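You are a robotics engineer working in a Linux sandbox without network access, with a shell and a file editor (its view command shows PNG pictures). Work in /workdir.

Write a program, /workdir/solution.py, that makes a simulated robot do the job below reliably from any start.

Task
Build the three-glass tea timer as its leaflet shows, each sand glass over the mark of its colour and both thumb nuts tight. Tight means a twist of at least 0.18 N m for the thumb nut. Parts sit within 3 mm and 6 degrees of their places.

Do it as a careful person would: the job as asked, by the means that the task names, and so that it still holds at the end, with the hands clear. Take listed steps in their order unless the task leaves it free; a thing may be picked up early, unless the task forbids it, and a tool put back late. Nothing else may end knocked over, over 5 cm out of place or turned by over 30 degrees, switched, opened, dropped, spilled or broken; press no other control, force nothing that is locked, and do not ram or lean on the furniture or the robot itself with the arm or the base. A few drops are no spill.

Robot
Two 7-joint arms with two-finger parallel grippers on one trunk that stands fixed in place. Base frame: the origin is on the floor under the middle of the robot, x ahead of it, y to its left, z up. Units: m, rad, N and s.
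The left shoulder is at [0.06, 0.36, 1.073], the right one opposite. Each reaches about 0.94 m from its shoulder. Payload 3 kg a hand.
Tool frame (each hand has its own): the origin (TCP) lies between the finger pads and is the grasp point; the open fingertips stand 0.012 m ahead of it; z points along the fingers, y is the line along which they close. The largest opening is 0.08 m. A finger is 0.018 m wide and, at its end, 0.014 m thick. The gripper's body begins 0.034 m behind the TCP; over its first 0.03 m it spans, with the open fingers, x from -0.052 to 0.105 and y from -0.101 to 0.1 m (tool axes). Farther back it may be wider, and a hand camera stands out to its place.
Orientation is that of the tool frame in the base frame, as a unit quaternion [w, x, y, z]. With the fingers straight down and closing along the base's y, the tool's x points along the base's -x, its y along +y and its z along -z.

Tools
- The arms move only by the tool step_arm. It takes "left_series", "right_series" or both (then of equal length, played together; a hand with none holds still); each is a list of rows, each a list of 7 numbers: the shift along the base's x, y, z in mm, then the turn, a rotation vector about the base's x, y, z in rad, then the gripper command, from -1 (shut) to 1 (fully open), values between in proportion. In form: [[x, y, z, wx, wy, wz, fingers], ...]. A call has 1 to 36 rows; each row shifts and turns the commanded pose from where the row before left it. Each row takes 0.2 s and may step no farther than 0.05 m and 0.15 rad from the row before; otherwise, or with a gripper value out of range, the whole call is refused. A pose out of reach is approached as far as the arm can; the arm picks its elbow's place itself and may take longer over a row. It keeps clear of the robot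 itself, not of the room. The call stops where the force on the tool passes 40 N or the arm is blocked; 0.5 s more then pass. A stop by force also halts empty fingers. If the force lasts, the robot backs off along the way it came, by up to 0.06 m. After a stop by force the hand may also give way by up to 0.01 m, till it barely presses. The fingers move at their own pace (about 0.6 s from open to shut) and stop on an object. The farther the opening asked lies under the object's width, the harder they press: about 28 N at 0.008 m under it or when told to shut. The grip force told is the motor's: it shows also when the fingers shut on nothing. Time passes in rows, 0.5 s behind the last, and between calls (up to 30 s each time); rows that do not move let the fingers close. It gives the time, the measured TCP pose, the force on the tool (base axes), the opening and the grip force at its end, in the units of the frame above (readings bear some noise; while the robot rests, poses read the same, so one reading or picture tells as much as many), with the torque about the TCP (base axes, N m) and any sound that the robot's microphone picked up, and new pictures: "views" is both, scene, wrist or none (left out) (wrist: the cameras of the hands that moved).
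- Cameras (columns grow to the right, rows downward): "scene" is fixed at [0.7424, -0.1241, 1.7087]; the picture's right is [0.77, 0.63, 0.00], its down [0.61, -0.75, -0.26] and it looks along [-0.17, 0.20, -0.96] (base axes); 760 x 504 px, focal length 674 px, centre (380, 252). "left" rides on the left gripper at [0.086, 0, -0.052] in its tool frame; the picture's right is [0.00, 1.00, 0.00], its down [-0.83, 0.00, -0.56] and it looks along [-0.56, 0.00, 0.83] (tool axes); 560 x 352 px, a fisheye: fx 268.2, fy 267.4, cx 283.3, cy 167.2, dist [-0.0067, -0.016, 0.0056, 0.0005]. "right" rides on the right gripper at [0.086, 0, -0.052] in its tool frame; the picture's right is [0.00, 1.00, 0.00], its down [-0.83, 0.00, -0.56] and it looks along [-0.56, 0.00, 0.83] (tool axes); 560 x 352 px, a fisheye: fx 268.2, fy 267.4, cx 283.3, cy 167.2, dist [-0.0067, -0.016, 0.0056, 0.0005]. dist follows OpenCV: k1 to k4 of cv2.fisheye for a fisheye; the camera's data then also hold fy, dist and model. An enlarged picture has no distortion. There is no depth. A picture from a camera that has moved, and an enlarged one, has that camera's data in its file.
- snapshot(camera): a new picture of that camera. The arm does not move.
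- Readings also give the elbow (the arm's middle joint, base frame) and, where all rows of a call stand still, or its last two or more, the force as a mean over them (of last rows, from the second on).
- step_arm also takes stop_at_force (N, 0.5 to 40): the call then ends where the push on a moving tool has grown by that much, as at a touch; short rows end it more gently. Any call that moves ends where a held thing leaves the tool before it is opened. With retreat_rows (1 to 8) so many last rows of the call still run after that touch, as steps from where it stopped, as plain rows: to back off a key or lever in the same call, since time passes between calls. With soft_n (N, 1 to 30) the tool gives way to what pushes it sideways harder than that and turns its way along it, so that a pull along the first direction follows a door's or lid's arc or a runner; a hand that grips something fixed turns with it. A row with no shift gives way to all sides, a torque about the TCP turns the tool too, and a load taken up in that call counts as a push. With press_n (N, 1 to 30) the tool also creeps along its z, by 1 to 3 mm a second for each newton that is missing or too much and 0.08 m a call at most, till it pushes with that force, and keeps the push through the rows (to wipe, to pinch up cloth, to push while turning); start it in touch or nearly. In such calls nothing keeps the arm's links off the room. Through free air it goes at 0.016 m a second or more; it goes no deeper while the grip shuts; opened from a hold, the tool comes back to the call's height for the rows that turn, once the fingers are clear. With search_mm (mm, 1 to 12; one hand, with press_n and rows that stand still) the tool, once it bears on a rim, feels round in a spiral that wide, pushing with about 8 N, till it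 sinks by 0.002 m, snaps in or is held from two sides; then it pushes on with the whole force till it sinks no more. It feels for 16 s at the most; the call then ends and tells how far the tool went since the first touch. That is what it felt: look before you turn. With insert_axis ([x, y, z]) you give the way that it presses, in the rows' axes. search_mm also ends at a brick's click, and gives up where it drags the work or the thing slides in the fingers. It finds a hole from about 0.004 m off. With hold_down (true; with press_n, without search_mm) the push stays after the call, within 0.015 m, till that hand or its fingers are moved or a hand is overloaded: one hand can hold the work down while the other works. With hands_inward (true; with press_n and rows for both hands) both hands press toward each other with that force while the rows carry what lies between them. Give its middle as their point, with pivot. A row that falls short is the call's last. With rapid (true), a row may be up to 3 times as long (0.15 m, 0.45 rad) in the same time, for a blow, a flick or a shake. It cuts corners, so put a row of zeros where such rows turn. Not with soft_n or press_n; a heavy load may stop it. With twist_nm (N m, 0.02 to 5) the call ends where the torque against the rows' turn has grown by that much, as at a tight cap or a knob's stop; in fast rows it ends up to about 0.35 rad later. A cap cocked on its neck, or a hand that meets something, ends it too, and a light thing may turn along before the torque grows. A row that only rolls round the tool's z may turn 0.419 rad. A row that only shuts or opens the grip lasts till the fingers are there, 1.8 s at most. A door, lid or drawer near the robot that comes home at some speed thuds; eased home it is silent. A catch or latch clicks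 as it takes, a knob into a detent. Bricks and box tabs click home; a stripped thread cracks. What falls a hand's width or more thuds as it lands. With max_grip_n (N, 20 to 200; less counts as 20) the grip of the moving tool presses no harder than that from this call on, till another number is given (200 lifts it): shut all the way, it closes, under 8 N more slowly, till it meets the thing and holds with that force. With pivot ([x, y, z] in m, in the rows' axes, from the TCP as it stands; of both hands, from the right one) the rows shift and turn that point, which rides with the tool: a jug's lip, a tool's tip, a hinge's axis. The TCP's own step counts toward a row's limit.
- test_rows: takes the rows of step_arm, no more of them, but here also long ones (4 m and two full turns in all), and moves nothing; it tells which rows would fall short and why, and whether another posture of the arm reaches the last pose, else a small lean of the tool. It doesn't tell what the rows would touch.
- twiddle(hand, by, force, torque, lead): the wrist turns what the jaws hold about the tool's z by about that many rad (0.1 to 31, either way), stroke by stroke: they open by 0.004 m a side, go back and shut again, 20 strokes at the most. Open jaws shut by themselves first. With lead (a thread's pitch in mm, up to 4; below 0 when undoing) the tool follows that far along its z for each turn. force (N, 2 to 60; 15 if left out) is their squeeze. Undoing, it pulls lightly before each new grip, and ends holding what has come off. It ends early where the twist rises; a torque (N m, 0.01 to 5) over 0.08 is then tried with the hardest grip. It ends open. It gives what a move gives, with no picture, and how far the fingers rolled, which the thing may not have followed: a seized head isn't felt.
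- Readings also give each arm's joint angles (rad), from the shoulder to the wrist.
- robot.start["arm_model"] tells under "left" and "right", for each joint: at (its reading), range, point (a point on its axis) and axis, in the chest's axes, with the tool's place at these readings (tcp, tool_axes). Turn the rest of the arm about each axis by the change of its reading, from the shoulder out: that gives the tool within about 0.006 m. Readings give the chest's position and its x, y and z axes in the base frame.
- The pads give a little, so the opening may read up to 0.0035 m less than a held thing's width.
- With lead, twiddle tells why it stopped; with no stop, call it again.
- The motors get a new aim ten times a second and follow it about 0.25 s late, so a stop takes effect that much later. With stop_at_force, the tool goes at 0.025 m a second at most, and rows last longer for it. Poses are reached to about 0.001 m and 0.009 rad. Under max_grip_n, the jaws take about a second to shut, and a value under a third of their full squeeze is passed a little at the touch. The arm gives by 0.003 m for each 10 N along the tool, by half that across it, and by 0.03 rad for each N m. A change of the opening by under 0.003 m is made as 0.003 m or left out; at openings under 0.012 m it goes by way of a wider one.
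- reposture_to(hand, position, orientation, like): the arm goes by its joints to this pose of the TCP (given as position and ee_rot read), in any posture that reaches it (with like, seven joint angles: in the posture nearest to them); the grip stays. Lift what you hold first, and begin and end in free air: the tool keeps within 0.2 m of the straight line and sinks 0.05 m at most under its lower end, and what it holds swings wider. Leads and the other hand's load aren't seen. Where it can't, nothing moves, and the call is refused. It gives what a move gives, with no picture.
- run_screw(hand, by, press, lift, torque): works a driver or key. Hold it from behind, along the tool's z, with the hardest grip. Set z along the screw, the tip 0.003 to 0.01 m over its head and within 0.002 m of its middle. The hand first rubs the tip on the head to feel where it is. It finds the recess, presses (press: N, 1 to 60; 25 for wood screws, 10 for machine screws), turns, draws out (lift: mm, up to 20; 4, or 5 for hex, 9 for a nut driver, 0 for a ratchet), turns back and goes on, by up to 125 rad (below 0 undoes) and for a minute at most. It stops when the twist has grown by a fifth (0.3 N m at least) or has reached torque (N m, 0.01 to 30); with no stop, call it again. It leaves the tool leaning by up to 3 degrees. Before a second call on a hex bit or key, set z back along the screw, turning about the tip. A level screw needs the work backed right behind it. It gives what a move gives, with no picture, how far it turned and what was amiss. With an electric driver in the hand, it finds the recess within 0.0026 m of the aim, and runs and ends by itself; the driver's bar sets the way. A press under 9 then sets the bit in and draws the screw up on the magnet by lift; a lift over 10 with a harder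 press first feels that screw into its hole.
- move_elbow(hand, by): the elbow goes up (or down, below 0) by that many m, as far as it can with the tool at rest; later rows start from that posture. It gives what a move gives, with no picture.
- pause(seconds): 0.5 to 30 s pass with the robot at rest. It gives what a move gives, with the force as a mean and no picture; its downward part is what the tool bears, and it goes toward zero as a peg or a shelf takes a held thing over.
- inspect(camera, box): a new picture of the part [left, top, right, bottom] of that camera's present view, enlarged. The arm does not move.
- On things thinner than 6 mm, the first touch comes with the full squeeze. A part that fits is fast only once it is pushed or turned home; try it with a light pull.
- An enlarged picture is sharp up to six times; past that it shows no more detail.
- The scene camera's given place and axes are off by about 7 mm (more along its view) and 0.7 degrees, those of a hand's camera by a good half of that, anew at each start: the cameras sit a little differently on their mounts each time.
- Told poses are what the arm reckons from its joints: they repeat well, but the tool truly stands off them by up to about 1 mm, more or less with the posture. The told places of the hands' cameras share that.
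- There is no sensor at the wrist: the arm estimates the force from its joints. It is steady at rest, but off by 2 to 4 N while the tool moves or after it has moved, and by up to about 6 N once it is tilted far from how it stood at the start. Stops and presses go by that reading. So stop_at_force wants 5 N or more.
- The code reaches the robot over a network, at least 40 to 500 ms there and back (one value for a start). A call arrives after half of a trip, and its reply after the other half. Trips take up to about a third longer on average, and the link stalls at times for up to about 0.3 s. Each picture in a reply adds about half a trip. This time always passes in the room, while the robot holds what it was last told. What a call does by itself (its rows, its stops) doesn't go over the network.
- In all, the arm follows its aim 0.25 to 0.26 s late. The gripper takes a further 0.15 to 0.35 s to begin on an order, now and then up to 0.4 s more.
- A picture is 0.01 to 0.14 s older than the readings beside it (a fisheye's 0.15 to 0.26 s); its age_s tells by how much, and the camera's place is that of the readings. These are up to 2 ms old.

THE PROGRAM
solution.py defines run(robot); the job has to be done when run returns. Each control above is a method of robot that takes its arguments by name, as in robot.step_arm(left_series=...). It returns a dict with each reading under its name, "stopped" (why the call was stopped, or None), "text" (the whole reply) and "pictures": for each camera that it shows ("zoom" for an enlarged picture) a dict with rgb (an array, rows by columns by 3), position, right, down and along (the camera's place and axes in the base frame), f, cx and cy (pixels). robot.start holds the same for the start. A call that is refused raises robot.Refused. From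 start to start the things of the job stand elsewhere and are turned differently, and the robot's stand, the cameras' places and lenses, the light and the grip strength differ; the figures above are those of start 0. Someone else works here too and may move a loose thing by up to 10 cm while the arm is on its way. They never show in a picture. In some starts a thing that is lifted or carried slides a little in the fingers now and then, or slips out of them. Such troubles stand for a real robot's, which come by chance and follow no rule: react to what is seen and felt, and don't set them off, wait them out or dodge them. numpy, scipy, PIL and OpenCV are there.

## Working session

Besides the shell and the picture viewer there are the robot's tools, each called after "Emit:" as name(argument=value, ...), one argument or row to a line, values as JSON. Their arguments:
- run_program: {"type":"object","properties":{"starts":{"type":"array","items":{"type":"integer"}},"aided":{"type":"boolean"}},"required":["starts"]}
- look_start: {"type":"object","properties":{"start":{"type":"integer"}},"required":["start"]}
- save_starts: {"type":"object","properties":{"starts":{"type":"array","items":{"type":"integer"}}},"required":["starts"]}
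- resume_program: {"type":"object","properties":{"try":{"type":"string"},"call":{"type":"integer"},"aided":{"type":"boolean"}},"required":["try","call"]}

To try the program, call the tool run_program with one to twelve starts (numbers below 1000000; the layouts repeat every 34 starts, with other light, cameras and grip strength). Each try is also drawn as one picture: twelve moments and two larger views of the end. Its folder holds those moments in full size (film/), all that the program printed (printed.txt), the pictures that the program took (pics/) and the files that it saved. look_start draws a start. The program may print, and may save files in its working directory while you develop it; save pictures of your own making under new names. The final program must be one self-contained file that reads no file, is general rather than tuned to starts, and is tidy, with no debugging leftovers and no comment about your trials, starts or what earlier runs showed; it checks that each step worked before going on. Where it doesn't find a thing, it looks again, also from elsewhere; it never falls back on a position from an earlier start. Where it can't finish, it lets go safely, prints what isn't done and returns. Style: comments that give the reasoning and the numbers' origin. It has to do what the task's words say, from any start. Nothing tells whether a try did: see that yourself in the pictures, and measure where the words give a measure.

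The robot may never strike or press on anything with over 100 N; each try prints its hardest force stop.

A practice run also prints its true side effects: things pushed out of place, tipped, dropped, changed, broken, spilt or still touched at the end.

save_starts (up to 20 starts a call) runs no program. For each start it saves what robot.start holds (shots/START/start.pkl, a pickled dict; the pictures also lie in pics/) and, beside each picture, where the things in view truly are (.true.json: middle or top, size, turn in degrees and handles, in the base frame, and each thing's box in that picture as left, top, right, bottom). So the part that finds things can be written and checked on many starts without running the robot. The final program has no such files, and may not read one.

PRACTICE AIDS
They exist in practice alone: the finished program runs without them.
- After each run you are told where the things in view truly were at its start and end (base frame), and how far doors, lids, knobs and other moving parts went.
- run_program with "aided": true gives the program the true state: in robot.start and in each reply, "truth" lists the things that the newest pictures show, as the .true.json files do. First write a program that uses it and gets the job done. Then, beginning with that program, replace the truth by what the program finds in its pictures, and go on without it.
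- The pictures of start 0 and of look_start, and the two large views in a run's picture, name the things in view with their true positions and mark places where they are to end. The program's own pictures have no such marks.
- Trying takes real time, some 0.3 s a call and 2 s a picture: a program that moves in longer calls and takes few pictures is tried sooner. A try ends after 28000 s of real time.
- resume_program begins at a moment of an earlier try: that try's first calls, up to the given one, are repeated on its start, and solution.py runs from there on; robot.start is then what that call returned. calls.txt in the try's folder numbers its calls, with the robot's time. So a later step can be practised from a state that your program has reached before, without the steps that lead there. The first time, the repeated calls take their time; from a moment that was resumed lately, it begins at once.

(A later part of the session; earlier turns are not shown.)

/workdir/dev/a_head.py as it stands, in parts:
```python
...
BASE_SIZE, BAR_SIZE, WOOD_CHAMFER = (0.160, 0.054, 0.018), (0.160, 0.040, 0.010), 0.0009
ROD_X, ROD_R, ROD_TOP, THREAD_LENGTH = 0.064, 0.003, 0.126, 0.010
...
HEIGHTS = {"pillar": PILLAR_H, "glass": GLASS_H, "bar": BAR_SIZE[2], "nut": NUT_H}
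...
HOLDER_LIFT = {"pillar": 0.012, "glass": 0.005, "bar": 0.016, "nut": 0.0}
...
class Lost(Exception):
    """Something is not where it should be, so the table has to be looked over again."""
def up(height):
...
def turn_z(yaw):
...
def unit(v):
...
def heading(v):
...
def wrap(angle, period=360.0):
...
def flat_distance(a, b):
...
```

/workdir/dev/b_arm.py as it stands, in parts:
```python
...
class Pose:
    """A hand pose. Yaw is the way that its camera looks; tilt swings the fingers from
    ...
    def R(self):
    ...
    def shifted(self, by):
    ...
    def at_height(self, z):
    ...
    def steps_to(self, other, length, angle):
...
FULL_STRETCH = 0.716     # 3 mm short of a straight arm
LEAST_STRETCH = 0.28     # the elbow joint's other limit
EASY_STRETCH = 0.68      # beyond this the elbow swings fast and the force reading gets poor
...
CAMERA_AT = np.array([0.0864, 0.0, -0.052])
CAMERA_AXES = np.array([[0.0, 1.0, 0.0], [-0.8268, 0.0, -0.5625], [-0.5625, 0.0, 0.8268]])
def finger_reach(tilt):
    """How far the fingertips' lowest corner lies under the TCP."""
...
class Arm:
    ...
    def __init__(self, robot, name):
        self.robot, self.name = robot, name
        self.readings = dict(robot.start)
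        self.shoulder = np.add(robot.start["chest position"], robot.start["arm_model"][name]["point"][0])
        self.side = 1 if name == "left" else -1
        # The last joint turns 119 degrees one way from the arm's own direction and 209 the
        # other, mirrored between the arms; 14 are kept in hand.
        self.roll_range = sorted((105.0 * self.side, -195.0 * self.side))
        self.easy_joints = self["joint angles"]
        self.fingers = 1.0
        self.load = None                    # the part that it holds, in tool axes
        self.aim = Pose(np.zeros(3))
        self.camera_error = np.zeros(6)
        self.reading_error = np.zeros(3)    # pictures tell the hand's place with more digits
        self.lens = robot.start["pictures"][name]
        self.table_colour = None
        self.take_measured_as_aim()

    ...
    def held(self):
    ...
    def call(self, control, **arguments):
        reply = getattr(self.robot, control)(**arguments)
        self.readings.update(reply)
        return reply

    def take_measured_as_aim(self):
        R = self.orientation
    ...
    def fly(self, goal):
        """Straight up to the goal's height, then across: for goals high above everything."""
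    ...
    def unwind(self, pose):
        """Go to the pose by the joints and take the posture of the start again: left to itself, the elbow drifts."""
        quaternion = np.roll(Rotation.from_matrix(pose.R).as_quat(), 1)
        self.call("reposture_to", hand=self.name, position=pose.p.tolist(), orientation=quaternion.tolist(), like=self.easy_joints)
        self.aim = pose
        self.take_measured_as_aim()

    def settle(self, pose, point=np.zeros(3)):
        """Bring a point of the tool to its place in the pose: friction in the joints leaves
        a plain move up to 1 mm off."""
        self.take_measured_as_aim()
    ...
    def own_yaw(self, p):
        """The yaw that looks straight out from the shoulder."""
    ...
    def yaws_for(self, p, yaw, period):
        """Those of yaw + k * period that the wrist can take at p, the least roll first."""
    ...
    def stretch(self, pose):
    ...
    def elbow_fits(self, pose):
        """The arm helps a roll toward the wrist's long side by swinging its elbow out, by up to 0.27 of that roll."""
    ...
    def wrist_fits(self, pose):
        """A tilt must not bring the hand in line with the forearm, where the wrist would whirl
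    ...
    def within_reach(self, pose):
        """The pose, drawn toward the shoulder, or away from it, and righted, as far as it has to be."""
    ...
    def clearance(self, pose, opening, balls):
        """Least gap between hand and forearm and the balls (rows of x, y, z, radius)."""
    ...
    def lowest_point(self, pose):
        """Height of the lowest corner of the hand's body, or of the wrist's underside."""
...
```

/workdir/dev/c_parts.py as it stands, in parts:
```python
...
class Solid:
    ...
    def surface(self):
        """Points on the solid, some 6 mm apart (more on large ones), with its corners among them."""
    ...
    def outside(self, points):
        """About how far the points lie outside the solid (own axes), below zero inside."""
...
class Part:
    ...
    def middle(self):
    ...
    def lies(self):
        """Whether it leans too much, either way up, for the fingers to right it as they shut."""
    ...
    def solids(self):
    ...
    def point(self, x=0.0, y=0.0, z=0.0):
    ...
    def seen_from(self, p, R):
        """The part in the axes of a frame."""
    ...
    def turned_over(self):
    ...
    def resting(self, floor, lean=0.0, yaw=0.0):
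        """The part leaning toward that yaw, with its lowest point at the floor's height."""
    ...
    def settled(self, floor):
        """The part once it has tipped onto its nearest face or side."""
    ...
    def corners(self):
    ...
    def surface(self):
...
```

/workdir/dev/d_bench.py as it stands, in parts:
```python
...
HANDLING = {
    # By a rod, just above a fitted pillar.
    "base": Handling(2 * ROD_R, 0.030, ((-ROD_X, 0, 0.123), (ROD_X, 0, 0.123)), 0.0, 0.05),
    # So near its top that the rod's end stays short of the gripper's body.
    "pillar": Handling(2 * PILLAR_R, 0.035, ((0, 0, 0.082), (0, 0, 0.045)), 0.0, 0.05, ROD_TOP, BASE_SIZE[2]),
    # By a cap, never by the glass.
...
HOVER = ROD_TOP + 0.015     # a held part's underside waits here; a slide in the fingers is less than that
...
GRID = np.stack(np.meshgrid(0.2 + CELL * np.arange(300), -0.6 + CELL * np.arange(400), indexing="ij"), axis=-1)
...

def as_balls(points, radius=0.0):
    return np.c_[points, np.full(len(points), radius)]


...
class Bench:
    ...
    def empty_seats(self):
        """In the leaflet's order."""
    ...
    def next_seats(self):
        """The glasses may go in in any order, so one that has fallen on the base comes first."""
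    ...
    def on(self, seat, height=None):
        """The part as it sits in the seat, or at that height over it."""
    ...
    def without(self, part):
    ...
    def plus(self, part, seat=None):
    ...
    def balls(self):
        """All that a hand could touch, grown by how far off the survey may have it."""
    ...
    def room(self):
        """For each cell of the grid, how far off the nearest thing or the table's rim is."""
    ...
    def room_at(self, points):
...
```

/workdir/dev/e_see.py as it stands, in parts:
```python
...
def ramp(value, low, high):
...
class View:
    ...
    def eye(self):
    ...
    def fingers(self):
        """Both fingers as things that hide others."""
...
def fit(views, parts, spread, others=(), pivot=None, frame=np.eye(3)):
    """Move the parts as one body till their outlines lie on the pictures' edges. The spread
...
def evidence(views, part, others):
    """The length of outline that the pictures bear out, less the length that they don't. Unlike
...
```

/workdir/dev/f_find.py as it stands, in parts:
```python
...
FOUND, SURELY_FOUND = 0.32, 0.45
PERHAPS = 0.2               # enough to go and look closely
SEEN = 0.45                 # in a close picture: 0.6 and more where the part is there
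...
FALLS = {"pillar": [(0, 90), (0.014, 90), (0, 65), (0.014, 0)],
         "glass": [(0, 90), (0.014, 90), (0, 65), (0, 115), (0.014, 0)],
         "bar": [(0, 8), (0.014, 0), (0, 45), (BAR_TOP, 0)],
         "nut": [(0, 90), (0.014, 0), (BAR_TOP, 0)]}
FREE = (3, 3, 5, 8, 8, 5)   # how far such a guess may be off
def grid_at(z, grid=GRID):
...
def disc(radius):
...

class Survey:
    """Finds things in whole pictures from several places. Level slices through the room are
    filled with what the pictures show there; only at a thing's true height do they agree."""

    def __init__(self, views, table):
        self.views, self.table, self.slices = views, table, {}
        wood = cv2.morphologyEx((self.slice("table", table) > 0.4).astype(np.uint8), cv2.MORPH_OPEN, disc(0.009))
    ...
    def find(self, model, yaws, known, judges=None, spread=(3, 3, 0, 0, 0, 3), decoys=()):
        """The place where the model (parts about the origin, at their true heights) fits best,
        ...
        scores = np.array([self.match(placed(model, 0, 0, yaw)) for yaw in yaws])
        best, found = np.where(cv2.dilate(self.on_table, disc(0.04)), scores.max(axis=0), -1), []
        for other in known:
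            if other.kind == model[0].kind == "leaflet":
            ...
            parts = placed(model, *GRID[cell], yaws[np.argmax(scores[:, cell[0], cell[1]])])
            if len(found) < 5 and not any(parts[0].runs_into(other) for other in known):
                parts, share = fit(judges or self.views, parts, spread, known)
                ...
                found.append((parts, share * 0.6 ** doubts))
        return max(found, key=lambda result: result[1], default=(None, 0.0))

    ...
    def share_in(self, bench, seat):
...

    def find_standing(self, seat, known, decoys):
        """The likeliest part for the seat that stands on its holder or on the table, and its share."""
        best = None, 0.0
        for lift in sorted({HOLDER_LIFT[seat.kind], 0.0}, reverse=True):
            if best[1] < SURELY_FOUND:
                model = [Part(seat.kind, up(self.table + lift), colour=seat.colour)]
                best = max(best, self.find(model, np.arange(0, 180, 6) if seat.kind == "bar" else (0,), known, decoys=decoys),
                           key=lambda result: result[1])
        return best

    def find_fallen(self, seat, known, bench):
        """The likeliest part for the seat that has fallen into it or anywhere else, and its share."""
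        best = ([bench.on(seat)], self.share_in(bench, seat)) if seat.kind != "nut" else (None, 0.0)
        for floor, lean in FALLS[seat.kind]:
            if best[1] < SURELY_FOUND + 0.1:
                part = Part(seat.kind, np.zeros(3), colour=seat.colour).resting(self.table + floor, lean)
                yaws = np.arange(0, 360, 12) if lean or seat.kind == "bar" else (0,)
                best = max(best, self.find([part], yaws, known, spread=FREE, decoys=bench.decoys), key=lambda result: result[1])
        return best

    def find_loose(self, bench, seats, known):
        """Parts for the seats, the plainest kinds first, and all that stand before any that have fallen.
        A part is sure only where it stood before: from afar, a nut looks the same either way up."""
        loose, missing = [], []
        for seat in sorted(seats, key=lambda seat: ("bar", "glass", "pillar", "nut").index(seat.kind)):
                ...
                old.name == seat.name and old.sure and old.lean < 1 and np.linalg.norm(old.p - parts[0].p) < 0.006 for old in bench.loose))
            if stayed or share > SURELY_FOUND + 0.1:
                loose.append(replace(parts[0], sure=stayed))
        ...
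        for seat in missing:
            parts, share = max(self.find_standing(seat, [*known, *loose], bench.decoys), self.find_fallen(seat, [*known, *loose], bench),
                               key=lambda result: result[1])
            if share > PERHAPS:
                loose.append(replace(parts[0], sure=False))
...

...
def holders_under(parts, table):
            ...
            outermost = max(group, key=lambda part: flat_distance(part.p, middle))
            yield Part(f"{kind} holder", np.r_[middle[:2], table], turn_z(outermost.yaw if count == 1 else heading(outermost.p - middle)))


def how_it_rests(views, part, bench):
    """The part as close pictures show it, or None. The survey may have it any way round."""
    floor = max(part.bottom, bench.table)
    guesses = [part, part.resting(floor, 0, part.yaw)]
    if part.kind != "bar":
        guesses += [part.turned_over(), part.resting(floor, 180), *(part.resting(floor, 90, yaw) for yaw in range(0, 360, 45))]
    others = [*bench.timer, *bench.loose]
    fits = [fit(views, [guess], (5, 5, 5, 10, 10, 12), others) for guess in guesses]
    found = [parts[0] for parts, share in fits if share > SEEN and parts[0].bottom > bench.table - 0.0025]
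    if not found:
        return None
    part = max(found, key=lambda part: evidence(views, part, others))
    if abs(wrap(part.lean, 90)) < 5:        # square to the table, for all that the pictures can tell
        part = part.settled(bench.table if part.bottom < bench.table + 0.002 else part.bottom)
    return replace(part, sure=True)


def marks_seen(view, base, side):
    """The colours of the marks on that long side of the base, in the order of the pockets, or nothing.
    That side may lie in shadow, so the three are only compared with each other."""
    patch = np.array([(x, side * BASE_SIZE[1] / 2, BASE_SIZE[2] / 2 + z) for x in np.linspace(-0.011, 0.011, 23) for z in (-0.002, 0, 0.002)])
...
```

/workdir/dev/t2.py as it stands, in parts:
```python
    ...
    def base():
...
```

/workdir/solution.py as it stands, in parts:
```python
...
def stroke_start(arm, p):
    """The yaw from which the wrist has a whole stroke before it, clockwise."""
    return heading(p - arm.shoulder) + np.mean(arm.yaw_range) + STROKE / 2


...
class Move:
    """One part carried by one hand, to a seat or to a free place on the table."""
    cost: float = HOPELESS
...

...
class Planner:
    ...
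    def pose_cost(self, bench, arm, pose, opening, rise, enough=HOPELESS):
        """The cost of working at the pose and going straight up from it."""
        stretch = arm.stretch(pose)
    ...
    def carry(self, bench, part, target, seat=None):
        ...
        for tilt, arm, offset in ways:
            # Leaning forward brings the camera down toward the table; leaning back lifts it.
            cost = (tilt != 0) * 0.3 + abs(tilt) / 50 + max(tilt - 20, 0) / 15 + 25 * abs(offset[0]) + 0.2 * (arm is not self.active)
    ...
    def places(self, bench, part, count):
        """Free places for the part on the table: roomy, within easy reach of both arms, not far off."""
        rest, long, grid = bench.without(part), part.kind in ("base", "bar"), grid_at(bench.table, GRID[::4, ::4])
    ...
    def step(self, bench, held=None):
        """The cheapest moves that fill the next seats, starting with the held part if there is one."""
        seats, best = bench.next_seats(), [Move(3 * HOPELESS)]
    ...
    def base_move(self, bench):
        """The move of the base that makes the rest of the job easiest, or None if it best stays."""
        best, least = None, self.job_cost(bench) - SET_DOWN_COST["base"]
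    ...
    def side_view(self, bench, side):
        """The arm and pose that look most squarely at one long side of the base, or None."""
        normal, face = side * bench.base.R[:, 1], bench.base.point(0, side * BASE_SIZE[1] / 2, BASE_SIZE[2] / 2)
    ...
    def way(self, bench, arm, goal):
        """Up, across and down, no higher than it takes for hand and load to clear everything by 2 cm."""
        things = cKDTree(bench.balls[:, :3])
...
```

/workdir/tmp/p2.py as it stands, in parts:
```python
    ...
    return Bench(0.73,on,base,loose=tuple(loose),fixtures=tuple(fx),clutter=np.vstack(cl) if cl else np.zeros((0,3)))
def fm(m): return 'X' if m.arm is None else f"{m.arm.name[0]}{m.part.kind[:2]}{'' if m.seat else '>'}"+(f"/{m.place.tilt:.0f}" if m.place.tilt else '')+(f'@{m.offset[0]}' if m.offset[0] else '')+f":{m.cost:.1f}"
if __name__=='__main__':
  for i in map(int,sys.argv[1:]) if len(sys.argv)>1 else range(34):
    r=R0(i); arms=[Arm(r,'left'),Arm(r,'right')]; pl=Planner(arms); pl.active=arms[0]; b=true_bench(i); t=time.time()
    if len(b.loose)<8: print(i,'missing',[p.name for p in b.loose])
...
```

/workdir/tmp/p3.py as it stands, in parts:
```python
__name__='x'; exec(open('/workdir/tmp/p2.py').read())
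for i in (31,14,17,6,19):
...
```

```bash
cd /workdir; python3 - <<'EOF'
p='dev/f_find.py'; s=open(p).read()
a=s.index('    def find_standing'); b=s.index('    def find_loose')
s=s[:a]+'''    def find_standing(self, seat, known, decoys):
        """The likeliest part for the seat that stands on its holder or on the table, and its share."""
        best = None, 0.0
        for lift in sorted({HOLDER_LIFT[seat.kind], 0.0}, reverse=True):
            if best[1] < SURELY_FOUND:
                model = [Part(seat.kind, up(self.table + lift), colour=seat.colour)]
                best = likelier(best, self.find(model, np.arange(0, 180, 6) if seat.kind == "bar" else (0,), known, decoys=decoys))
        return best

    def find_anyhow(self, seat, known, bench):
        """The same, but it may also have fallen, even into its seat."""
        best = self.find_standing(seat, known, bench.decoys)
        if seat.kind != "nut":
            best = likelier(best, ([bench.on(seat)], self.share_in(bench, seat)))
        for floor, lean in FALLS[seat.kind]:
            if best[1] < SURELY_FOUND:
                part = Part(seat.kind, np.zeros(3), colour=seat.colour).resting(self.table + floor, lean)
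                yaws = np.arange(0, 360, 12) if lean or seat.kind == "bar" else (0,)
                parts, share = self.find([part], yaws, known, spread=FREE, decoys=bench.decoys)
                # A free fit flatters, so the rarer ways to rest have to be plainly better.
                best = likelier(best, (parts, share if (floor, lean) == (0, 90) else 0.75 * share))
        return best

'''+s[b:]
s=s.replace('''            if stayed or share > SURELY_FOUND + 0.1:''','''            if stayed or share > SURELY_FOUND:''')
s=s.replace('''            parts, share = max(self.find_standing(seat, [*known, *loose], bench.decoys), self.find_fallen(seat, [*known, *loose], bench),
                               key=lambda result: result[1])
''','''            parts, share = self.find_anyhow(seat, [*known, *loose], bench)
''')
s=s.replace('''        best, found = np.where(cv2.dilate(self.on_table, disc(0.04)), scores.max(axis=0), -1), []''','''        best, found = np.where(cv2.dilate(self.on_table, disc(0.04)), scores.max(axis=0), -1), [(None, 0.0)]''')
s=s.replace('''            if len(found) < 5 and not any(''','''            if len(found) <= 5 and not any(''')
s=s.replace('''        return max(found, key=lambda result: result[1], default=(None, 0.0))''','''        return likelier(*found)''')
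s=s.replace('''class Survey:''','''def likelier(*finds):
    """Of pairs of parts and their share, the one with the greatest share."""
    return max(finds, key=lambda find: find[1])


class Survey:''')
s=s.replace('''            yield Part(f"{kind} holder", np.r_[middle[:2], table], turn_z(outermost.yaw if count == 1 else heading(outermost.p - middle)))
''','''            holder = Part(f"{kind} holder", np.r_[middle[:2], table], turn_z(outermost.yaw if count == 1 else heading(outermost.p - middle)))
            if holder.solids[0].outside(np.array([part.seen_from(holder.p, holder.R).p * [1, 2, 0] for part in group])).max() < 1e-6:
                yield holder
''')
a=s.index('def how_it_rests'); b=s.index('def marks_seen')
s=s[:a]+'''def how_it_rests(views, part, bench):
    """The part as close pictures show it, or None. The survey may have it 15 mm off and any way
    round, so a first round finds its place and a second which way it lies."""
    others = [*bench.timer, *bench.loose]
    for shift, least in ((9, PERHAPS), (3, SEEN)):
        floor = max(part.bottom, bench.table)
        guesses = [part, part.settled(bench.table), part.resting(floor, 0, part.yaw)]
        if part.kind != "bar":
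            guesses += [part.turned_over(), part.resting(floor, 180), *(part.resting(floor, 90, yaw) for yaw in range(0, 360, 45))]
        fits = [fit(views, [guess], (shift, shift, shift, 10, 10, 12), others) for guess in guesses]
        found = [parts[0] for parts, share in fits if share > least and parts[0].bottom > bench.table - 0.003]
        if not found:
            return None
        part = max(found, key=lambda part: evidence(views, part, others))
    if abs(wrap(part.lean, 90)) < 5:        # square to the table, for all that the pictures can tell
        part = part.settled(bench.table if part.bottom < bench.table + 0.002 else part.bottom)
    return replace(part, sure=True)


'''+s[b:]
open(p,'w').write(s)
EOF
cat > dev/g_plan.py <<'EOF'


# ---------------------------------------------------------------------------- planning
# Costs count risk: next to nothing for a roomy, upright grasp, about 2 at the limit of reach or room.
TILTS = (0, -12, 12, -20, 20, -28, 28, -33, -38, -44, -50)      # at the table's level the hand's body allows no more
TILT_RANGE = (-80, 50)
SET_DOWN_COST = {"nut": 1.5, "bar": 2.5, "glass": 4.0, "pillar": 5.0, "base": 2.5}      # slim things may topple
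HOPELESS = 1000.0
STROKE = 270.0      # of the wrist's 300 degrees
NUT_TIPS = 20       # a nut that is let go at this slant tips onto its nearer side; it would from 26 degrees


def tilt_cost(tilt):
    """Leaning forward brings the camera down toward the table; leaning back lifts it."""
    return 0.15 * (tilt != 0) + abs(tilt) / 100 + max(tilt - 20, 0) / 30 + max(-tilt - 60, 0) / 30


def upright_tilt(load):
    """The hand's tilt at which its load stands upright."""
    return np.degrees(np.arctan2(-load.R[0, 2], -load.R[2, 2]))


def pose_for(load, part, yaw):
    """The hand's pose of that yaw which puts its load where the part is."""
    ahead, _, rise = part.R[:, 2] @ turn_z(yaw)
    pose = Pose(part.p, yaw, round(wrap(upright_tilt(load) - np.degrees(np.arctan2(ahead, rise))), 6))
    return pose.shifted(-pose.R @ load.p)


def poses_for(arm, load, part):
    """All such poses that the wrist can take, the least roll first. The fingers close across the
    bar, along the base, across a round part that lies, and any way on one that stands."""
    if part.kind in ("bar", "base"):
        yaws = arm.yaws_for(part.p, part.yaw + 90 * (part.kind == "base"), 180)
    elif part.lies:
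        yaws = arm.yaws_for(part.p, heading(part.R[:, 2]), 180)
    else:
        yaws = arm.yaws_for(part.p, part.yaw, 15)
    poses = [pose_for(load, part, yaw) for yaw in yaws]
    return [pose for pose in poses if TILT_RANGE[0] <= pose.tilt <= TILT_RANGE[1]]


def held_at(part, hold, upright):
    """The part in the axes of a hand that has its TCP at the hold, and the part upright at that tilt."""
    pose = Pose(np.array(hold, float), 90 * (part.kind == "base"), upright)
    return replace(part, p=np.zeros(3), R=np.eye(3)).seen_from(pose.p, pose.R)


def off_the_floor(load, part, tilt, table):
    """The load, taken so much higher that the fingertips stay off what the part rests on."""
    vertical, near = Pose(part.p, 0, tilt).R[2], load.surface()
    underside = -(near[np.linalg.norm(near, axis=1) < 0.035] @ vertical).min()
    over_table = part.p[2] - load.p @ vertical - table
    lack = finger_reach(tilt) - min(underside - HANDLING[part.kind].tip, over_table - 0.0015)
    return replace(load, p=load.p - max(lack, 0) * vertical)


def grips(part, target, table):
    """The ways to hold a part that let it be put down as the target: cost, the part as it is taken, and the load.
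    The hand tilts about its closing line by as much as the part has to be righted."""
    holds = HANDLING[part.kind].holds
    sides = [part, part.turned_over()] if part.kind == "pillar" and part.lean > 15 else [part]      # its ends are alike
    for taken, hold, tilt in itertools.product(sides, holds if part.lies or part.kind in ("bar", "base") else holds[:1], TILTS):
        for upright in {round(wrap(tilt + sign * taken.lean), 1) for sign in (1, -1)}:
            end = round(min(wrap(upright - target.lean), wrap(upright + target.lean), key=abs), 1)
            if TILT_RANGE[0] <= end <= TILT_RANGE[1]:
                load = off_the_floor(off_the_floor(held_at(taken, hold, upright), taken, tilt, table), target, end, table)
                yield tilt_cost(tilt) + tilt_cost(end) + 25 * np.linalg.norm(np.subtract(hold, holds[0])) * (part.kind != "base"), taken, load


def stroke_start(arm, p):
    """The yaw from which the wrist has a whole stroke before it, clockwise."""
    return arm.own_yaw(p) + np.mean(arm.roll_range) + STROKE / 2


@dataclass(frozen=True)
class Move:
    """One part carried by one hand, to a seat or to a free place on the table."""
    cost: float = HOPELESS
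    arm: Arm = None
    part: Part = None
    load: Part = None
    pick: Pose = None
    target: Part = None
    place: Pose = None
    seat: Seat = None

    def done_on(self, bench):
        return bench.without(self.part).plus(self.target.settled(bench.table), self.seat)


def cost_of(moves):
    return sum(move.cost for move in moves)


class Planner:
    def __init__(self, arms):
        self.arms = arms
        self.active = None      # the arm that is over the table
        self.snags = []         # arms and poses that didn't work out

    def pose_cost(self, bench, arm, pose, opening, rise, enough=HOPELESS):
        """The cost of working at the pose and going straight up from it."""
        ends = pose, pose.shifted(up(rise))
        stretches = [arm.stretch(end) for end in ends]
        if min(stretches) < LEAST_STRETCH or max(stretches) > FULL_STRETCH:
            return HOPELESS
        cost = 2 * ramp(max(stretches), EASY_STRETCH, FULL_STRETCH) ** 2 + abs(pose.yaw - arm.own_yaw(pose.p)) / 1500
        cost += 3 * sum(other is arm and flat_distance(snag.p, pose.p) < 0.02 and abs(wrap(snag.yaw - pose.yaw, 180)) < 35
                        for other, snag in self.snags)
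        if cost >= enough or not all(arm.wrist_fits(end) and arm.elbow_fits(end) for end in ends):
            return HOPELESS
        gap = min(arm.clearance(pose, opening, bench.balls), arm.lowest_point(pose) - bench.table - 0.003)
        return cost + 4 * ramp(-gap, -0.007, 0) ** 2 + 0.15 * ramp(-gap, -0.03, -0.007) if gap > 0 else HOPELESS

    def best_pose(self, bench, arm, load, part, rise, enough):
        """The cheapest pose that has the load where the part is, and its cost; the bench is without the part."""
        best = HOPELESS, None
        for pose in poses_for(arm, load, part):
            if abs(pose.yaw - arm.own_yaw(pose.p)) / 1500 >= min(best[0], enough):
                break
            cost = self.pose_cost(bench, arm, pose, HANDLING[part.kind].opening, rise, min(best[0], enough))
            if cost < best[0] and pose.p[2] - finger_reach(pose.tilt) > bench.table + 0.001:
                best = cost, pose
        return best

    def screwing(self, bench, arm, nut):
        """Cost and first pose of whole strokes on the nut. The arm has to press too, so not at full
        stretch, and the harder a hand grips, the tighter it gets the nut."""
        first = Pose(nut.p + HANDLING["nut"].holds[0], stroke_start(arm, nut.p))
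        if arm.stretch(first) > 0.70:
            return HOPELESS, None
        others = bench.without(bench.base)
        cost = max(self.pose_cost(others, arm, replace(first, yaw=first.yaw - angle), HANDLING["nut"].opening, 0.03)
                   for angle in np.linspace(0, STROKE, 10))
        return cost + 3 * ramp(-arm.strength, -22, -14), first

    def carry(self, bench, part, targets, seat=None):
        """The cheapest way to take the part to one of the targets, which all lean alike."""
        best, rest, how = Move(), bench.without(part), HANDLING[part.kind]
        holder = next((arm for arm in self.arms if arm.load and part not in bench.things), None)
        if holder:
            ways = [(0.0, holder, part, holder.load)]
        else:
            ways = [(cost + 0.2 * (arm is not self.active), arm, taken, load)
                    for cost, taken, load in grips(part, targets[0], bench.table) for arm in self.arms]
        for cost, arm, taken, load in sorted(ways, key=lambda way: way[0]):
            # From a steeper hand, the camera has the seat behind the fingers; a nut is screwed on straight.
            if cost >= best.cost or (seat and abs(upright_tilt(load)) > (3 if seat.kind == "nut" else 45)):
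                continue
            pick_cost, pick = (0.0, None) if holder else self.best_pose(rest, arm, load, taken, lift_of(part), best.cost - cost)
            if cost + pick_cost >= best.cost or arm.clearance(Pose(np.zeros(3)), how.opening, as_balls(load.surface() * [-1, 1, -1])) < 0.004:
                continue
            for target in targets:
                if seat and seat.kind == "nut":
                    place_cost, place = self.screwing(rest, arm, target)
                else:
                    rise = bench.table + HOVER - target.p[2] if seat else how.look
                    place_cost, place = self.best_pose(rest, arm, load, target, rise, best.cost - cost - pick_cost)
                if cost + pick_cost + place_cost < best.cost:
                    best = Move(cost + pick_cost + place_cost, arm, part, load, pick, target, place, seat)
        return best

    def places(self, bench, part, count, lean=0):
        """Free places for the part on the table: roomy, within easy reach of both arms, not far off."""
        rest, grid, options = bench.without(part), grid_at(bench.table, GRID[::4, ::4]), []
        long = part.kind in ("base", "bar")
        half_width = 0.05 if lean == 90 and part.kind != "nut" else np.abs(part.solids[0].corners[:, 1]).max()
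        for yaw in range(0, 180, 30) if long else (0,):
            points = grid[:, :, None] + np.outer((-ROD_X, 0, ROD_X) if long else (0,), turn_z(yaw)[:, 0])
            gap = rest.room_at(points).min(axis=2) - half_width
            far = np.max([np.linalg.norm((points - arm.shoulder)[..., :2], axis=3) for arm in self.arms], axis=(0, 3))
            score = np.minimum(gap, 0.06) - 0.4 * np.maximum(far - 0.74, 0) - 0.03 * np.linalg.norm((grid - part.p)[..., :2], axis=2)
            options += [(score[cell], yaw, grid[cell]) for cell in zip(*np.nonzero(gap > 0.015))]
        chosen = []
        for _, yaw, p in sorted(options, key=lambda option: -option[0]):
            if len(chosen) < count and all(flat_distance(p, other.p) + 0.001 * abs(wrap(yaw - other.yaw, 180)) > 0.05 for other in chosen):
                chosen.append(Part(part.kind, p, turn_z(yaw), part.colour))
        return [place.resting(bench.table, lean, yaw) for place in chosen for yaw in range(0, 360, 30)] if lean else chosen

    def route(self, bench, part, seat, may_shift=True):
        """The moves that get the part into the seat. On the way it may be set down and grasped afresh:
        a quarter turn nearer to upright each time, or, once, just as it is in a better place."""
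        best, extra = [self.carry(bench, part, [bench.on(seat)], seat)], SET_DOWN_COST[part.kind]
        lean = 90 * round(part.lean / 90)
        if part.kind == "nut":      # half a turn is too much for the hand
            righter = [lean - 90 + NUT_TIPS] if lean else []
        else:
            righter = [0] if lean else []
        for new_lean in righter + [lean] * may_shift:
            if cost_of(best) < (HOPELESS if new_lean == lean > 0 else extra + 1):
                break
            places = self.places(bench, part, 8 if part.lean > 15 else 3, new_lean)
            for _ in range(3):
                first = self.carry(bench, part, places) if places else Move()
                if first.cost + extra >= min(cost_of(best), HOPELESS) or (lean and cost_of(best) < HOPELESS):
                    break
                after = first.done_on(bench)
                best = min(best, [replace(first, cost=first.cost + extra), *self.route(after, after.loose[-1], seat, False)], key=cost_of)
                places = [place for place in places if flat_distance(place.middle, first.target.middle) > 0.01]
        return best

    def step(self, bench, held=None):
        """The cheapest moves that fill the next seats, starting with the held part if there is one."""
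        seats, best = bench.next_seats(), [Move(3 * HOPELESS)]
        if held:
            seats = [seat for seat in bench.empty_seats() if seat.name == held.name]
        for part, seat in itertools.product([held] if held else bench.loose, seats):
            if part.name == seat.name:
                moves = self.route(bench, part, seat)
                if len(seats) > 1 and cost_of(moves) < min(cost_of(best), HOPELESS):
                    moves += self.step(bench.without(part).plus(part, seat))
                best = min(best, moves, key=lambda moves: cost_of(moves) + HOPELESS * (moves[0].arm is None))
        return best

    def job_cost(self, bench, enough=HOPELESS):
        cost = 0.0
        while bench.empty_seats() and cost < enough:
            moves = self.step(bench)
            cost += cost_of(moves)
            for move in moves if cost < enough else ():
                bench = move.done_on(bench)
        return cost

    def base_move(self, bench):
        """The move of the base that makes the rest of the job easiest, or None if it best stays."""
        best, least = None, self.job_cost(bench) - SET_DOWN_COST["base"]
        for place in self.places(bench, bench.base, 10):
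            if least < 3:       # hardly any job costs less
                break
            move = self.carry(bench, bench.base, [place])
            cost = move.cost + self.job_cost(move.done_on(bench), least - move.cost) if move.cost < least else HOPELESS
            if cost < min(least, HOPELESS / 2):
                best, least = move, cost
        return best

    def side_view(self, bench, side):
        """The arm and pose that look most squarely at one long side of the base, or None."""
        normal, face = side * bench.base.R[:, 1], bench.base.point(0, side * BASE_SIZE[1] / 2, BASE_SIZE[2] / 2)
        best, least = None, HOPELESS
        for arm, back, height, tilt in itertools.product(self.arms, (0.1, 0.06, 0.02), (0.16, 0.2, 0.25), (0, -30)):
            for yaw in arm.yaws_for(face, heading(-normal), 45):
                pose = Pose(face + back * normal + up(height), yaw, tilt)
                ray = unit(face - pose.p - pose.R @ CAMERA_AT)
                ahead = CAMERA_AXES @ (ray @ pose.R)
                if ahead[2] > 0.85 and -0.45 < ahead[1] < 0.2:      # in the picture, and short of the fingers
                    cost = 4 * (1 + ray @ normal) + abs(tilt) / 100 + 0.5 * (arm is not self.active)
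                    cost += self.pose_cost(bench, arm, pose, 0.04, 0.0, least - cost)
                    if cost < least:
                        best, least = (arm, pose), cost
        return best

    def round_views(self, bench, part):
        """The arm and poses from which its camera sees the part closely from three sides, or None."""
        best, least = None, HOPELESS
        for arm, height in itertools.product(self.arms, (0.09, 0.13, 0.18, 0.24, 0.3)):
            poses = [arm.within_reach(Pose(part.middle + up(height), arm.own_yaw(part.middle) + arm.side * roll)) for roll in (70, -20, -110)]
            cost = 10 * height + 0.3 * (arm is not self.active) + max(
                self.pose_cost(bench, arm, pose, 0.0, 0.0) + 30 * flat_distance(pose.p, part.middle) for pose in poses)
            if cost < least:
                best, least = (arm, poses), cost
        return best

    def way(self, bench, arm, goal):
        """Up, across and down, no higher than it takes for hand and load to clear everything by 2 cm."""
        things = cKDTree(bench.balls[:, :3])
        opening = max(arm["width"], 0.04 * (arm.fingers + 1))

        def clear(pose):
            load = pose.p + arm.load.surface()[::3] @ pose.R.T if arm.load else pose.p[None]
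            return (arm.clearance(pose, opening, bench.balls) > 0.02 and things.query(load)[0].min() > 0.02
                    and min(load[:, 2].min(), arm.lowest_point(pose)) > bench.table + 0.02)

        for z in goal.p[2] + np.arange(0, 0.4, 0.015):
            start = arm.aim.at_height(max(z, arm.aim.p[2]))
            across = [arm.within_reach(pose) for pose in (start, *start.steps_to(goal.at_height(z), 0.03, 7.5))]
            if all(clear(pose) for pose in across):
                break
        return [*across, goal]
EOF
python3 - <<'EOF'
p='/workdir/dev/d_bench.py'; s=open(p).read()
s=s.replace('''def as_balls(''','''def lift_of(part):
    """A long part that lies is lifted so high that it could swing down in the fingers."""
    return max(HANDLING[part.kind].look, HEIGHTS[part.kind] if part.lies else 0.0)


def as_balls(''')
open(p,'w').write(s)
p='/workdir/dev/b_arm.py'; s=open(p).read()
s=s.replace('''        self.load = None                    # the part that it holds, in tool axes
''','''        self.strength = 0.0                 # the force with which they shut on nothing
        self.load = None                    # the part that it holds, in tool axes
        self.parked = False
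''')
s=s.replace('''        reply = getattr(self.robot, control)(**arguments)
''','''        try:
            reply = getattr(self.robot, control)(**arguments)
        except self.robot.Refused as refusal:
            raise Lost(f"the robot refused to {control} ({refusal})") from refusal
''')
s=s.replace('''        self.call("reposture_to", hand=self.name, position=pose.p.tolist(), orientation=quaternion.tolist(), like=self.easy_joints)
        self.aim = pose
        self.take_measured_as_aim()
''','''        try:
            self.call("reposture_to", hand=self.name, position=pose.p.tolist(), orientation=quaternion.tolist(), like=self.easy_joints)
        except Lost:
            self.fly(pose)
        self.aim = pose
        self.take_measured_as_aim()
''')
open(p,'w').write(s)
p='/workdir/tmp/p2.py'; s=open(p).read()
s=s.replace('''+(f'@{m.offset[0]}' if m.offset[0] else '')''','''+(f'@{m.load.middle[0]*1000:.0f}' if m.part.kind=='bar' and abs(m.load.middle[0])>0.015 else '')''')
s=s.replace("pl=Planner(arms);","pl=Planner(arms); arms[0].strength=arms[1].strength=25;")
open(p,'w').write(s)
EOF
export OMP_NUM_THREADS=1; (python3 tmp/p2.py $(seq 0 16) > tmp/o1.txt 2>&1 &  python3 tmp/p2.py $(seq 17 33) > tmp/o2.txt 2>&1; wait); cat tmp/o1.txt tmp/o2.txt
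```

```text
 0 1s lpi:0.2 lpi/12:0.7 lgl:0.2 lgl:0.2 lgl:0.2 lba:0.3 lnu:0.3 rnu:0.4  [True, True]
 1 4s lba>:0.1(0.61,0.13,90) lpi:0.2 lpi/12:0.8 lgl:0.2 lgl:0.2 lgl:0.2 lba:0.3 rnu:0.7 rnu:0.2  [True, True]
 2 5s lpi:0.2 lpi:0.5 lgl:0.2 lgl:0.2 lgl:0.2 lba:0.3 lnu:0.1 lnu>/-12:2.2 lnu:0.1  [True, True]
 3 1s lpi:0.2 lpi/12:0.7 lgl:0.2 lgl:0.2 lgl:0.2 lba/-12@23:1.5 rnu:0.4 rnu:0.1  [True, True]
 4 2s rpi/20:1.1 rpi/-38:1.5 rgl:0.2 rgl:0.2 rgl:0.2 rba:0.3 rnu:0.2 rnu:0.1  [True, True]
 5 4s lpi:0.2 lpi/12:0.7 lgl:0.2 lgl:0.2 lgl:0.2 lba:0.3 lnu>/12:2.3 rnu:1.0 rnu:0.2  [True, True]
 6 82s lba>:0.1(0.60,0.16,150) lpi:0.5 lpi/20:0.9 lgl:0.2 lgl:0.2 lgl:0.1 lba:0.3 rnu:0.3 rnu>/-33:2.9 rnu:0.2  [True, True]
 7 3s lpi:0.2 lpi/20:1.1 lgl:0.2 lgl:0.2 lgl:0.1 lba:0.2 lnu:0.2 lnu>:1.6 rnu:0.3  [True, True]
 8 5s lpi:0.2 lpi/12:0.7 lgl:0.3 lgl:0.2 lgl:0.2 lba:0.4 lnu:0.3 rnu:2.8  [True, True]
 9 5s lpi:0.2 lpi:0.2 lgl:0.2 lgl:0.2 lgl:0.1 lba:0.3 rnu:0.3 rnu>/20:2.5 lnu:0.3  [True, True]
10 1s rpi:0.4 rpi:0.3 rgl:0.2 rgl:0.2 rgl:0.2 rba:0.3 rnu:0.2 lnu:0.4  [True, True]
11 35s lba>:0.1(0.63,0.01,0) rpi:0.4 rpi:0.2 rgl:0.2 rgl:0.2 rgl:0.2 rba/-20@22:1.7 rnu:0.2 lnu>/-33:3.0 lnu:0.1  [True, True]
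12 60s lba>:0.4(0.57,-0.07,90) lpi:0.2 lpi:0.2 lgl:0.2 lgl:0.2 lgl:0.2 lba:0.3 rnu>/12:2.5 lnu:0.4 lnu:0.1  [True, True]
13 2s rpi:0.4 rpi/20:0.8 rgl:0.2 rgl:0.2 rgl:0.2 rba:0.3 rnu:0.8 lnu:0.4  [True, True]
14 52s lba>:0.1(0.60,0.13,120) rpi:0.4 rpi/12:0.7 rgl:0.2 rgl:0.2 rgl:0.2 rba:0.3 rnu>/-38:4.6 rnu:0.4 rnu:0.1  [True, True]
15 13s lba>:0.1(0.58,0.12,90) lpi:0.2 lpi:0.2 lgl:0.3 lgl:0.2 lgl:0.2 lba:0.3 rnu:2.1 rnu:0.2  [True, True]
16 35s lba>:0.1(0.60,0.11,120) lpi/20:0.9 lpi/-33:1.2 lgl:0.2 lgl:0.2 lgl:0.2 lba:0.3 lnu:0.3 lnu>:1.7 rnu:0.3  [True, True]
17 64s lpi:0.2 rpi:0.4 rgl:0.2 rgl:0.2 rgl:0.2 rba:0.3 rnu>/-38:3.9 lnu:0.4 lnu:0.2  [True, True]
18 2s lpi/12:0.7 lpi/-38:1.5 lgl:0.2 lgl:0.2 lgl:0.2 lba:0.3 rnu:1.1 lnu:0.5  [True, True]
19 33s lba>:0.0(0.58,0.00,0) rpi:0.4 rpi/20:1.0 rgl:0.2 rgl:0.2 rgl:0.2 rba:0.3 rnu:0.3 lnu>/-33:3.2 lnu:0.2  [True, True]
20 14s lba>:0.0(0.64,-0.02,30) rpi:0.4 rpi/20:0.9 rgl:0.2 rgl:0.2 rgl:0.1 rba:0.3 rnu:0.4 rnu:0.2  [True, True]
21 27s lpi/20:1.3 lpi/-44:3.2 lgl:0.2 lgl:0.2 lgl:0.2 lba:0.3 rnu:0.5 rnu>/12:2.1 lnu:0.3  [True, True]
22 55s lba>:0.1(0.72,0.08,150) rpi/-28:1.5 rpi/-44:2.5 lgl:0.4 lgl:0.2 lgl:0.2 lba:0.2 lnu:0.4 rnu:0.3  [True, True]
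23 67s lba>:0.1(0.46,0.06,120) lpi:0.2 lpi/12:0.7 lgl:0.2 lgl:0.2 lgl:0.2 lba:0.3 lnu:0.2 rnu>/-28:2.9 rnu:0.2  [True, True]
24 missing ['green glass', 'red glass', 'pillar', 'pillar', 'bar', 'nut', 'nut']
24 7s lpi:0.2 lpi/12:0.7 lgl:0.2 X  [True, True]
25 1s lpi:0.2 lpi/12:0.9 lgl:0.3 lgl:0.2 lgl:0.2 lba:0.3 lnu:0.1 rnu:0.3  [True, True]
26 72s lba>:0.1(0.68,0.04,0) lpi:0.2 lpi:0.2 lgl:0.2 lgl:0.2 lgl:0.2 lba:0.3 lnu>/20:2.4 lnu:0.3 lnu:0.2  [True, True]
27 2s rpi:0.4 rpi:0.2 rgl:0.2 rgl:0.2 rgl:0.2 rba:0.3 rnu:0.3 rnu:0.2  [True, True]
28 1s lpi:0.2 lpi:0.2 lgl:0.2 lgl:0.3 lgl:0.2 lba:0.3 lnu:0.2 rnu>:1.9 lnu:0.3  [True, True]
29 2s lpi/12:0.7 lpi/-38:1.3 lgl:0.2 lgl:0.2 lgl:0.2 lba:0.3 lnu:0.6 rnu:0.4  [True, True]
30 3s lpi/12:0.7 rpi/20:1.2 rgl:0.2 rgl:0.2 rgl:0.2 rba:0.3 rnu:0.1 lnu:0.4  [True, True]
31 47s rpi:0.4 rpi/12:0.7 rgl:0.2 rgl:0.2 rgl:0.2 rba:0.3 rnu>/28:5.4 rnu:0.2 rnu:0.1  [True, True]
32 11s rpi/20:1.1 lpi/-44:2.8 lgl:0.2 lgl:0.2 lgl:0.2 lba:0.3 lnu>:1.6 lnu:0.2 rnu:0.3  [True, True]
33 23s lba>:0.1(0.63,0.10,150) lpi:0.2 rpi:0.4 rgl:0.2 rgl:0.2 rgl:0.2 rba:0.3 rnu:0.5 rnu:0.2  [True, True]
```

```bash
cd /workdir; grep -n "def pose_for" -A16 old/dev_ctx3/b_arm.py; grep "start_nut\|turned_along\|regrip" runs/016_start27/log.txt | head -40 | cut -c1-120
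```

```text
100:    def pose_for(self, target, yaw):
101-        """The pose, at about that yaw, in which the load stands upright at the target."""
102-        axis = self.load.R[:, 2]
103-        pose = Pose(np.zeros(3), yaw, np.degrees(np.arctan2(-axis[0], -axis[2])))
104-        if target.kind in ("bar", "base"):
105-            pose = replace(pose, yaw=yaw + wrap(target.yaw - heading(pose.R @ self.load.R[:, 0]), 180))
106-        return pose.shifted(target.p - pose.R @ self.load.p)
107-
108-    def take_measured_as_aim(self):
109-        R = self.orientation
110-        yaw = heading([R[1, 1], -R[0, 1]])
111-        self.aim = Pose(self.position, self.aim.yaw + wrap(yaw - self.aim.yaw),
112-                        np.degrees(np.arctan2(-R[2, 0], -R[2, 2])))
113-        self.aim_R = R
114-
115-    def call(self, control, **arguments):
116-        reply = getattr(self.robot, control)(**arguments)
[538 #277]    fit43 start_nut base 0.79 d [-4.9 -2.9  3.6] r [-1.5  2.3 -0.4] err [ 0.3 -0.1 -0.3] -0.7 tilt 3
[540 #278] start_nut (np.True_, [0.5058, 0.1247, 0.8692]) 
[549 #283] regrip ([0.5059, 0.1243, 0.8688], 0.026, 36.4, 270) 
[556 #288]    fit44 turned_along base 0.74 d [-0.1  0.3  0.3] r [ 0.   0.  -0.6] err [ 0.2 -0.5  0.4] -0.9
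[556 #288] turned_along 0.6 of 270 z 0.8677 turned 270 
[569 #295] regrip ([0.5066, 0.1247, 0.8678], 0.0262, 35.9, 539) 
[576 #300]    fit45 turned_along base 0.72 d [ 0.6  0.3 -0.3] r [ 0.   0.  -0.4] err [ 0.8 -0.2  0.2] -0.3
[576 #300] turned_along 0.4 of 270 z 0.867 turned 539 
[588 #307] regrip ([0.508, 0.1252, 0.8666], 0.026, 36.1, 809) 
[595 #312]    fit46 turned_along base 0.72 d [ 0.8 -0.4 -0.1] r [ 0.   0.  -0.4] err [ 0.6 -0.5  0. ] -0.7
[595 #312] turned_along 0.4 of 270 z 0.8657 turned 809 
[607 #319] regrip ([0.5084, 0.1256, 0.8652], 0.0262, 35.7, 1078) 
[614 #324]    fit47 turned_along base 0.74 d [-0.4  0.1 -0.2] r [ 0.   0.  -0.4] err [ 0.2 -0.4 -0.2] -1.1
[614 #324] turned_along 0.4 of 270 z 0.8643 turned 1078 
[623 #328] regrip ([0.5089, 0.1247, 0.8651], 0.026, 35.7, 1348) 
[630 #333]    fit48 turned_along base 0.74 d [0.1 0.4 0.3] r [ 0.   0.  -0.2] err [ 0.3 -0.   0.1] -0.3
[630 #333] turned_along 0.2 of 270 z 0.8637 turned 1348 
[642 #340] regrip ([0.509, 0.1261, 0.8652], 0.0262, 35.9, 1618) 
[649 #345]    fit49 turned_along base 0.75 d [-0.1  0.5 -0.2] r [ 0.   0.  -0.5] err [ 0.2 -0.5 -0.2] -0.8
[649 #345] turned_along 0.5 of 181 z 0.8645 turned 1618 
[660 #352] regrip ([0.5096, 0.1269, 0.8645], 0.0262, 35.5, 1798) 
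[666 #357]    fit50 turned_along base 0.72 d [-1.8  0.8  0.2] r [ 0.   0.  -1.2] err [-0.6 -0.7  0. ] -1.0
[666 #357] turned_along 1.2 of 121 z 0.8643 turned 1798 
[672 #362]    fit51 turned_along base 0.75 d [ 0.8  0.  -0.3] r [ 0.  0. -0.] err [ 0.2 -0.7 -0.3] -1.1
[672 #362] turned_along 0.0 of 81 z 0.8639 turned 1918 
[680 #367]    fit52 turned_along base 0.79 d [ 0.3 -0.3  0.5] r [ 0.   0.  -0.3] err [-0.5  0.1 -0.8] -0.3
[680 #367] turned_along 0.3 of 54 z 0.8643 turned 1998 
[692 #374] regrip ([0.5102, 0.1264, 0.8637], 0.0262, 36.0, 2052) 
[697 #379]    fit53 turned_along base 0.76 d [ 0.5 -0.5 -0.7] r [ 0.   0.  -0.2] err [ 1.  -0.4 -0.5] -0.5
[697 #379] turned_along 0.2 of 40 z 0.8634 turned 2052 
[703 #384]    fit54 turned_along base 0.74 d [-0.3 -0.4 -0. ] r [0.  0.  0.1] err [ 0.6 -0.8 -0.6] -0.5
[703 #384] turned_along -0.1 of 40 z 0.8632 turned 2092 
[709 #389]    fit55 turned_along base 0.72 d [-0.7 -0.2  0.2] r [ 0.   0.  -0.1] err [-0.1 -1.  -0.3] -0.6
[709 #389] turned_along 0.1 of 40 z 0.863 turned 2132 
[716 #394]    fit56 turned_along base 0.66 d [-1.2 -0.8 -0.1] r [ 0.   0.  -1.2] err [ 0.7 -1.8 -0.4] -0.7
[716 #394] turned_along 1.2 of 40 z 0.8632 turned 2172 
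[721 #399]    fit57 turned_along base 0.16 d [2.  1.5 0.1] r [0. 0. 2.] err [42.7 -1.3 -1.3] 38.3
[721 #399]    fit58 turned_along base 0.16 d [0.  0.4 0. ] r [0.  0.  0.6] err [29.7 -4.6 -1.4] 26.9
[721 #399]    fit59 turned_along base 0.18 d [-1.9  0.9  0. ] r [ 0.   0.  -1.6] err [16.6 -4.3 -1.4] 14.7
[721 #399]    fit60 turned_along base 0.64 d [-8.   2.7  0. ] r [ 0.   0.  -6.9] err [-0.4 -0.8 -1.3] -0.7
```

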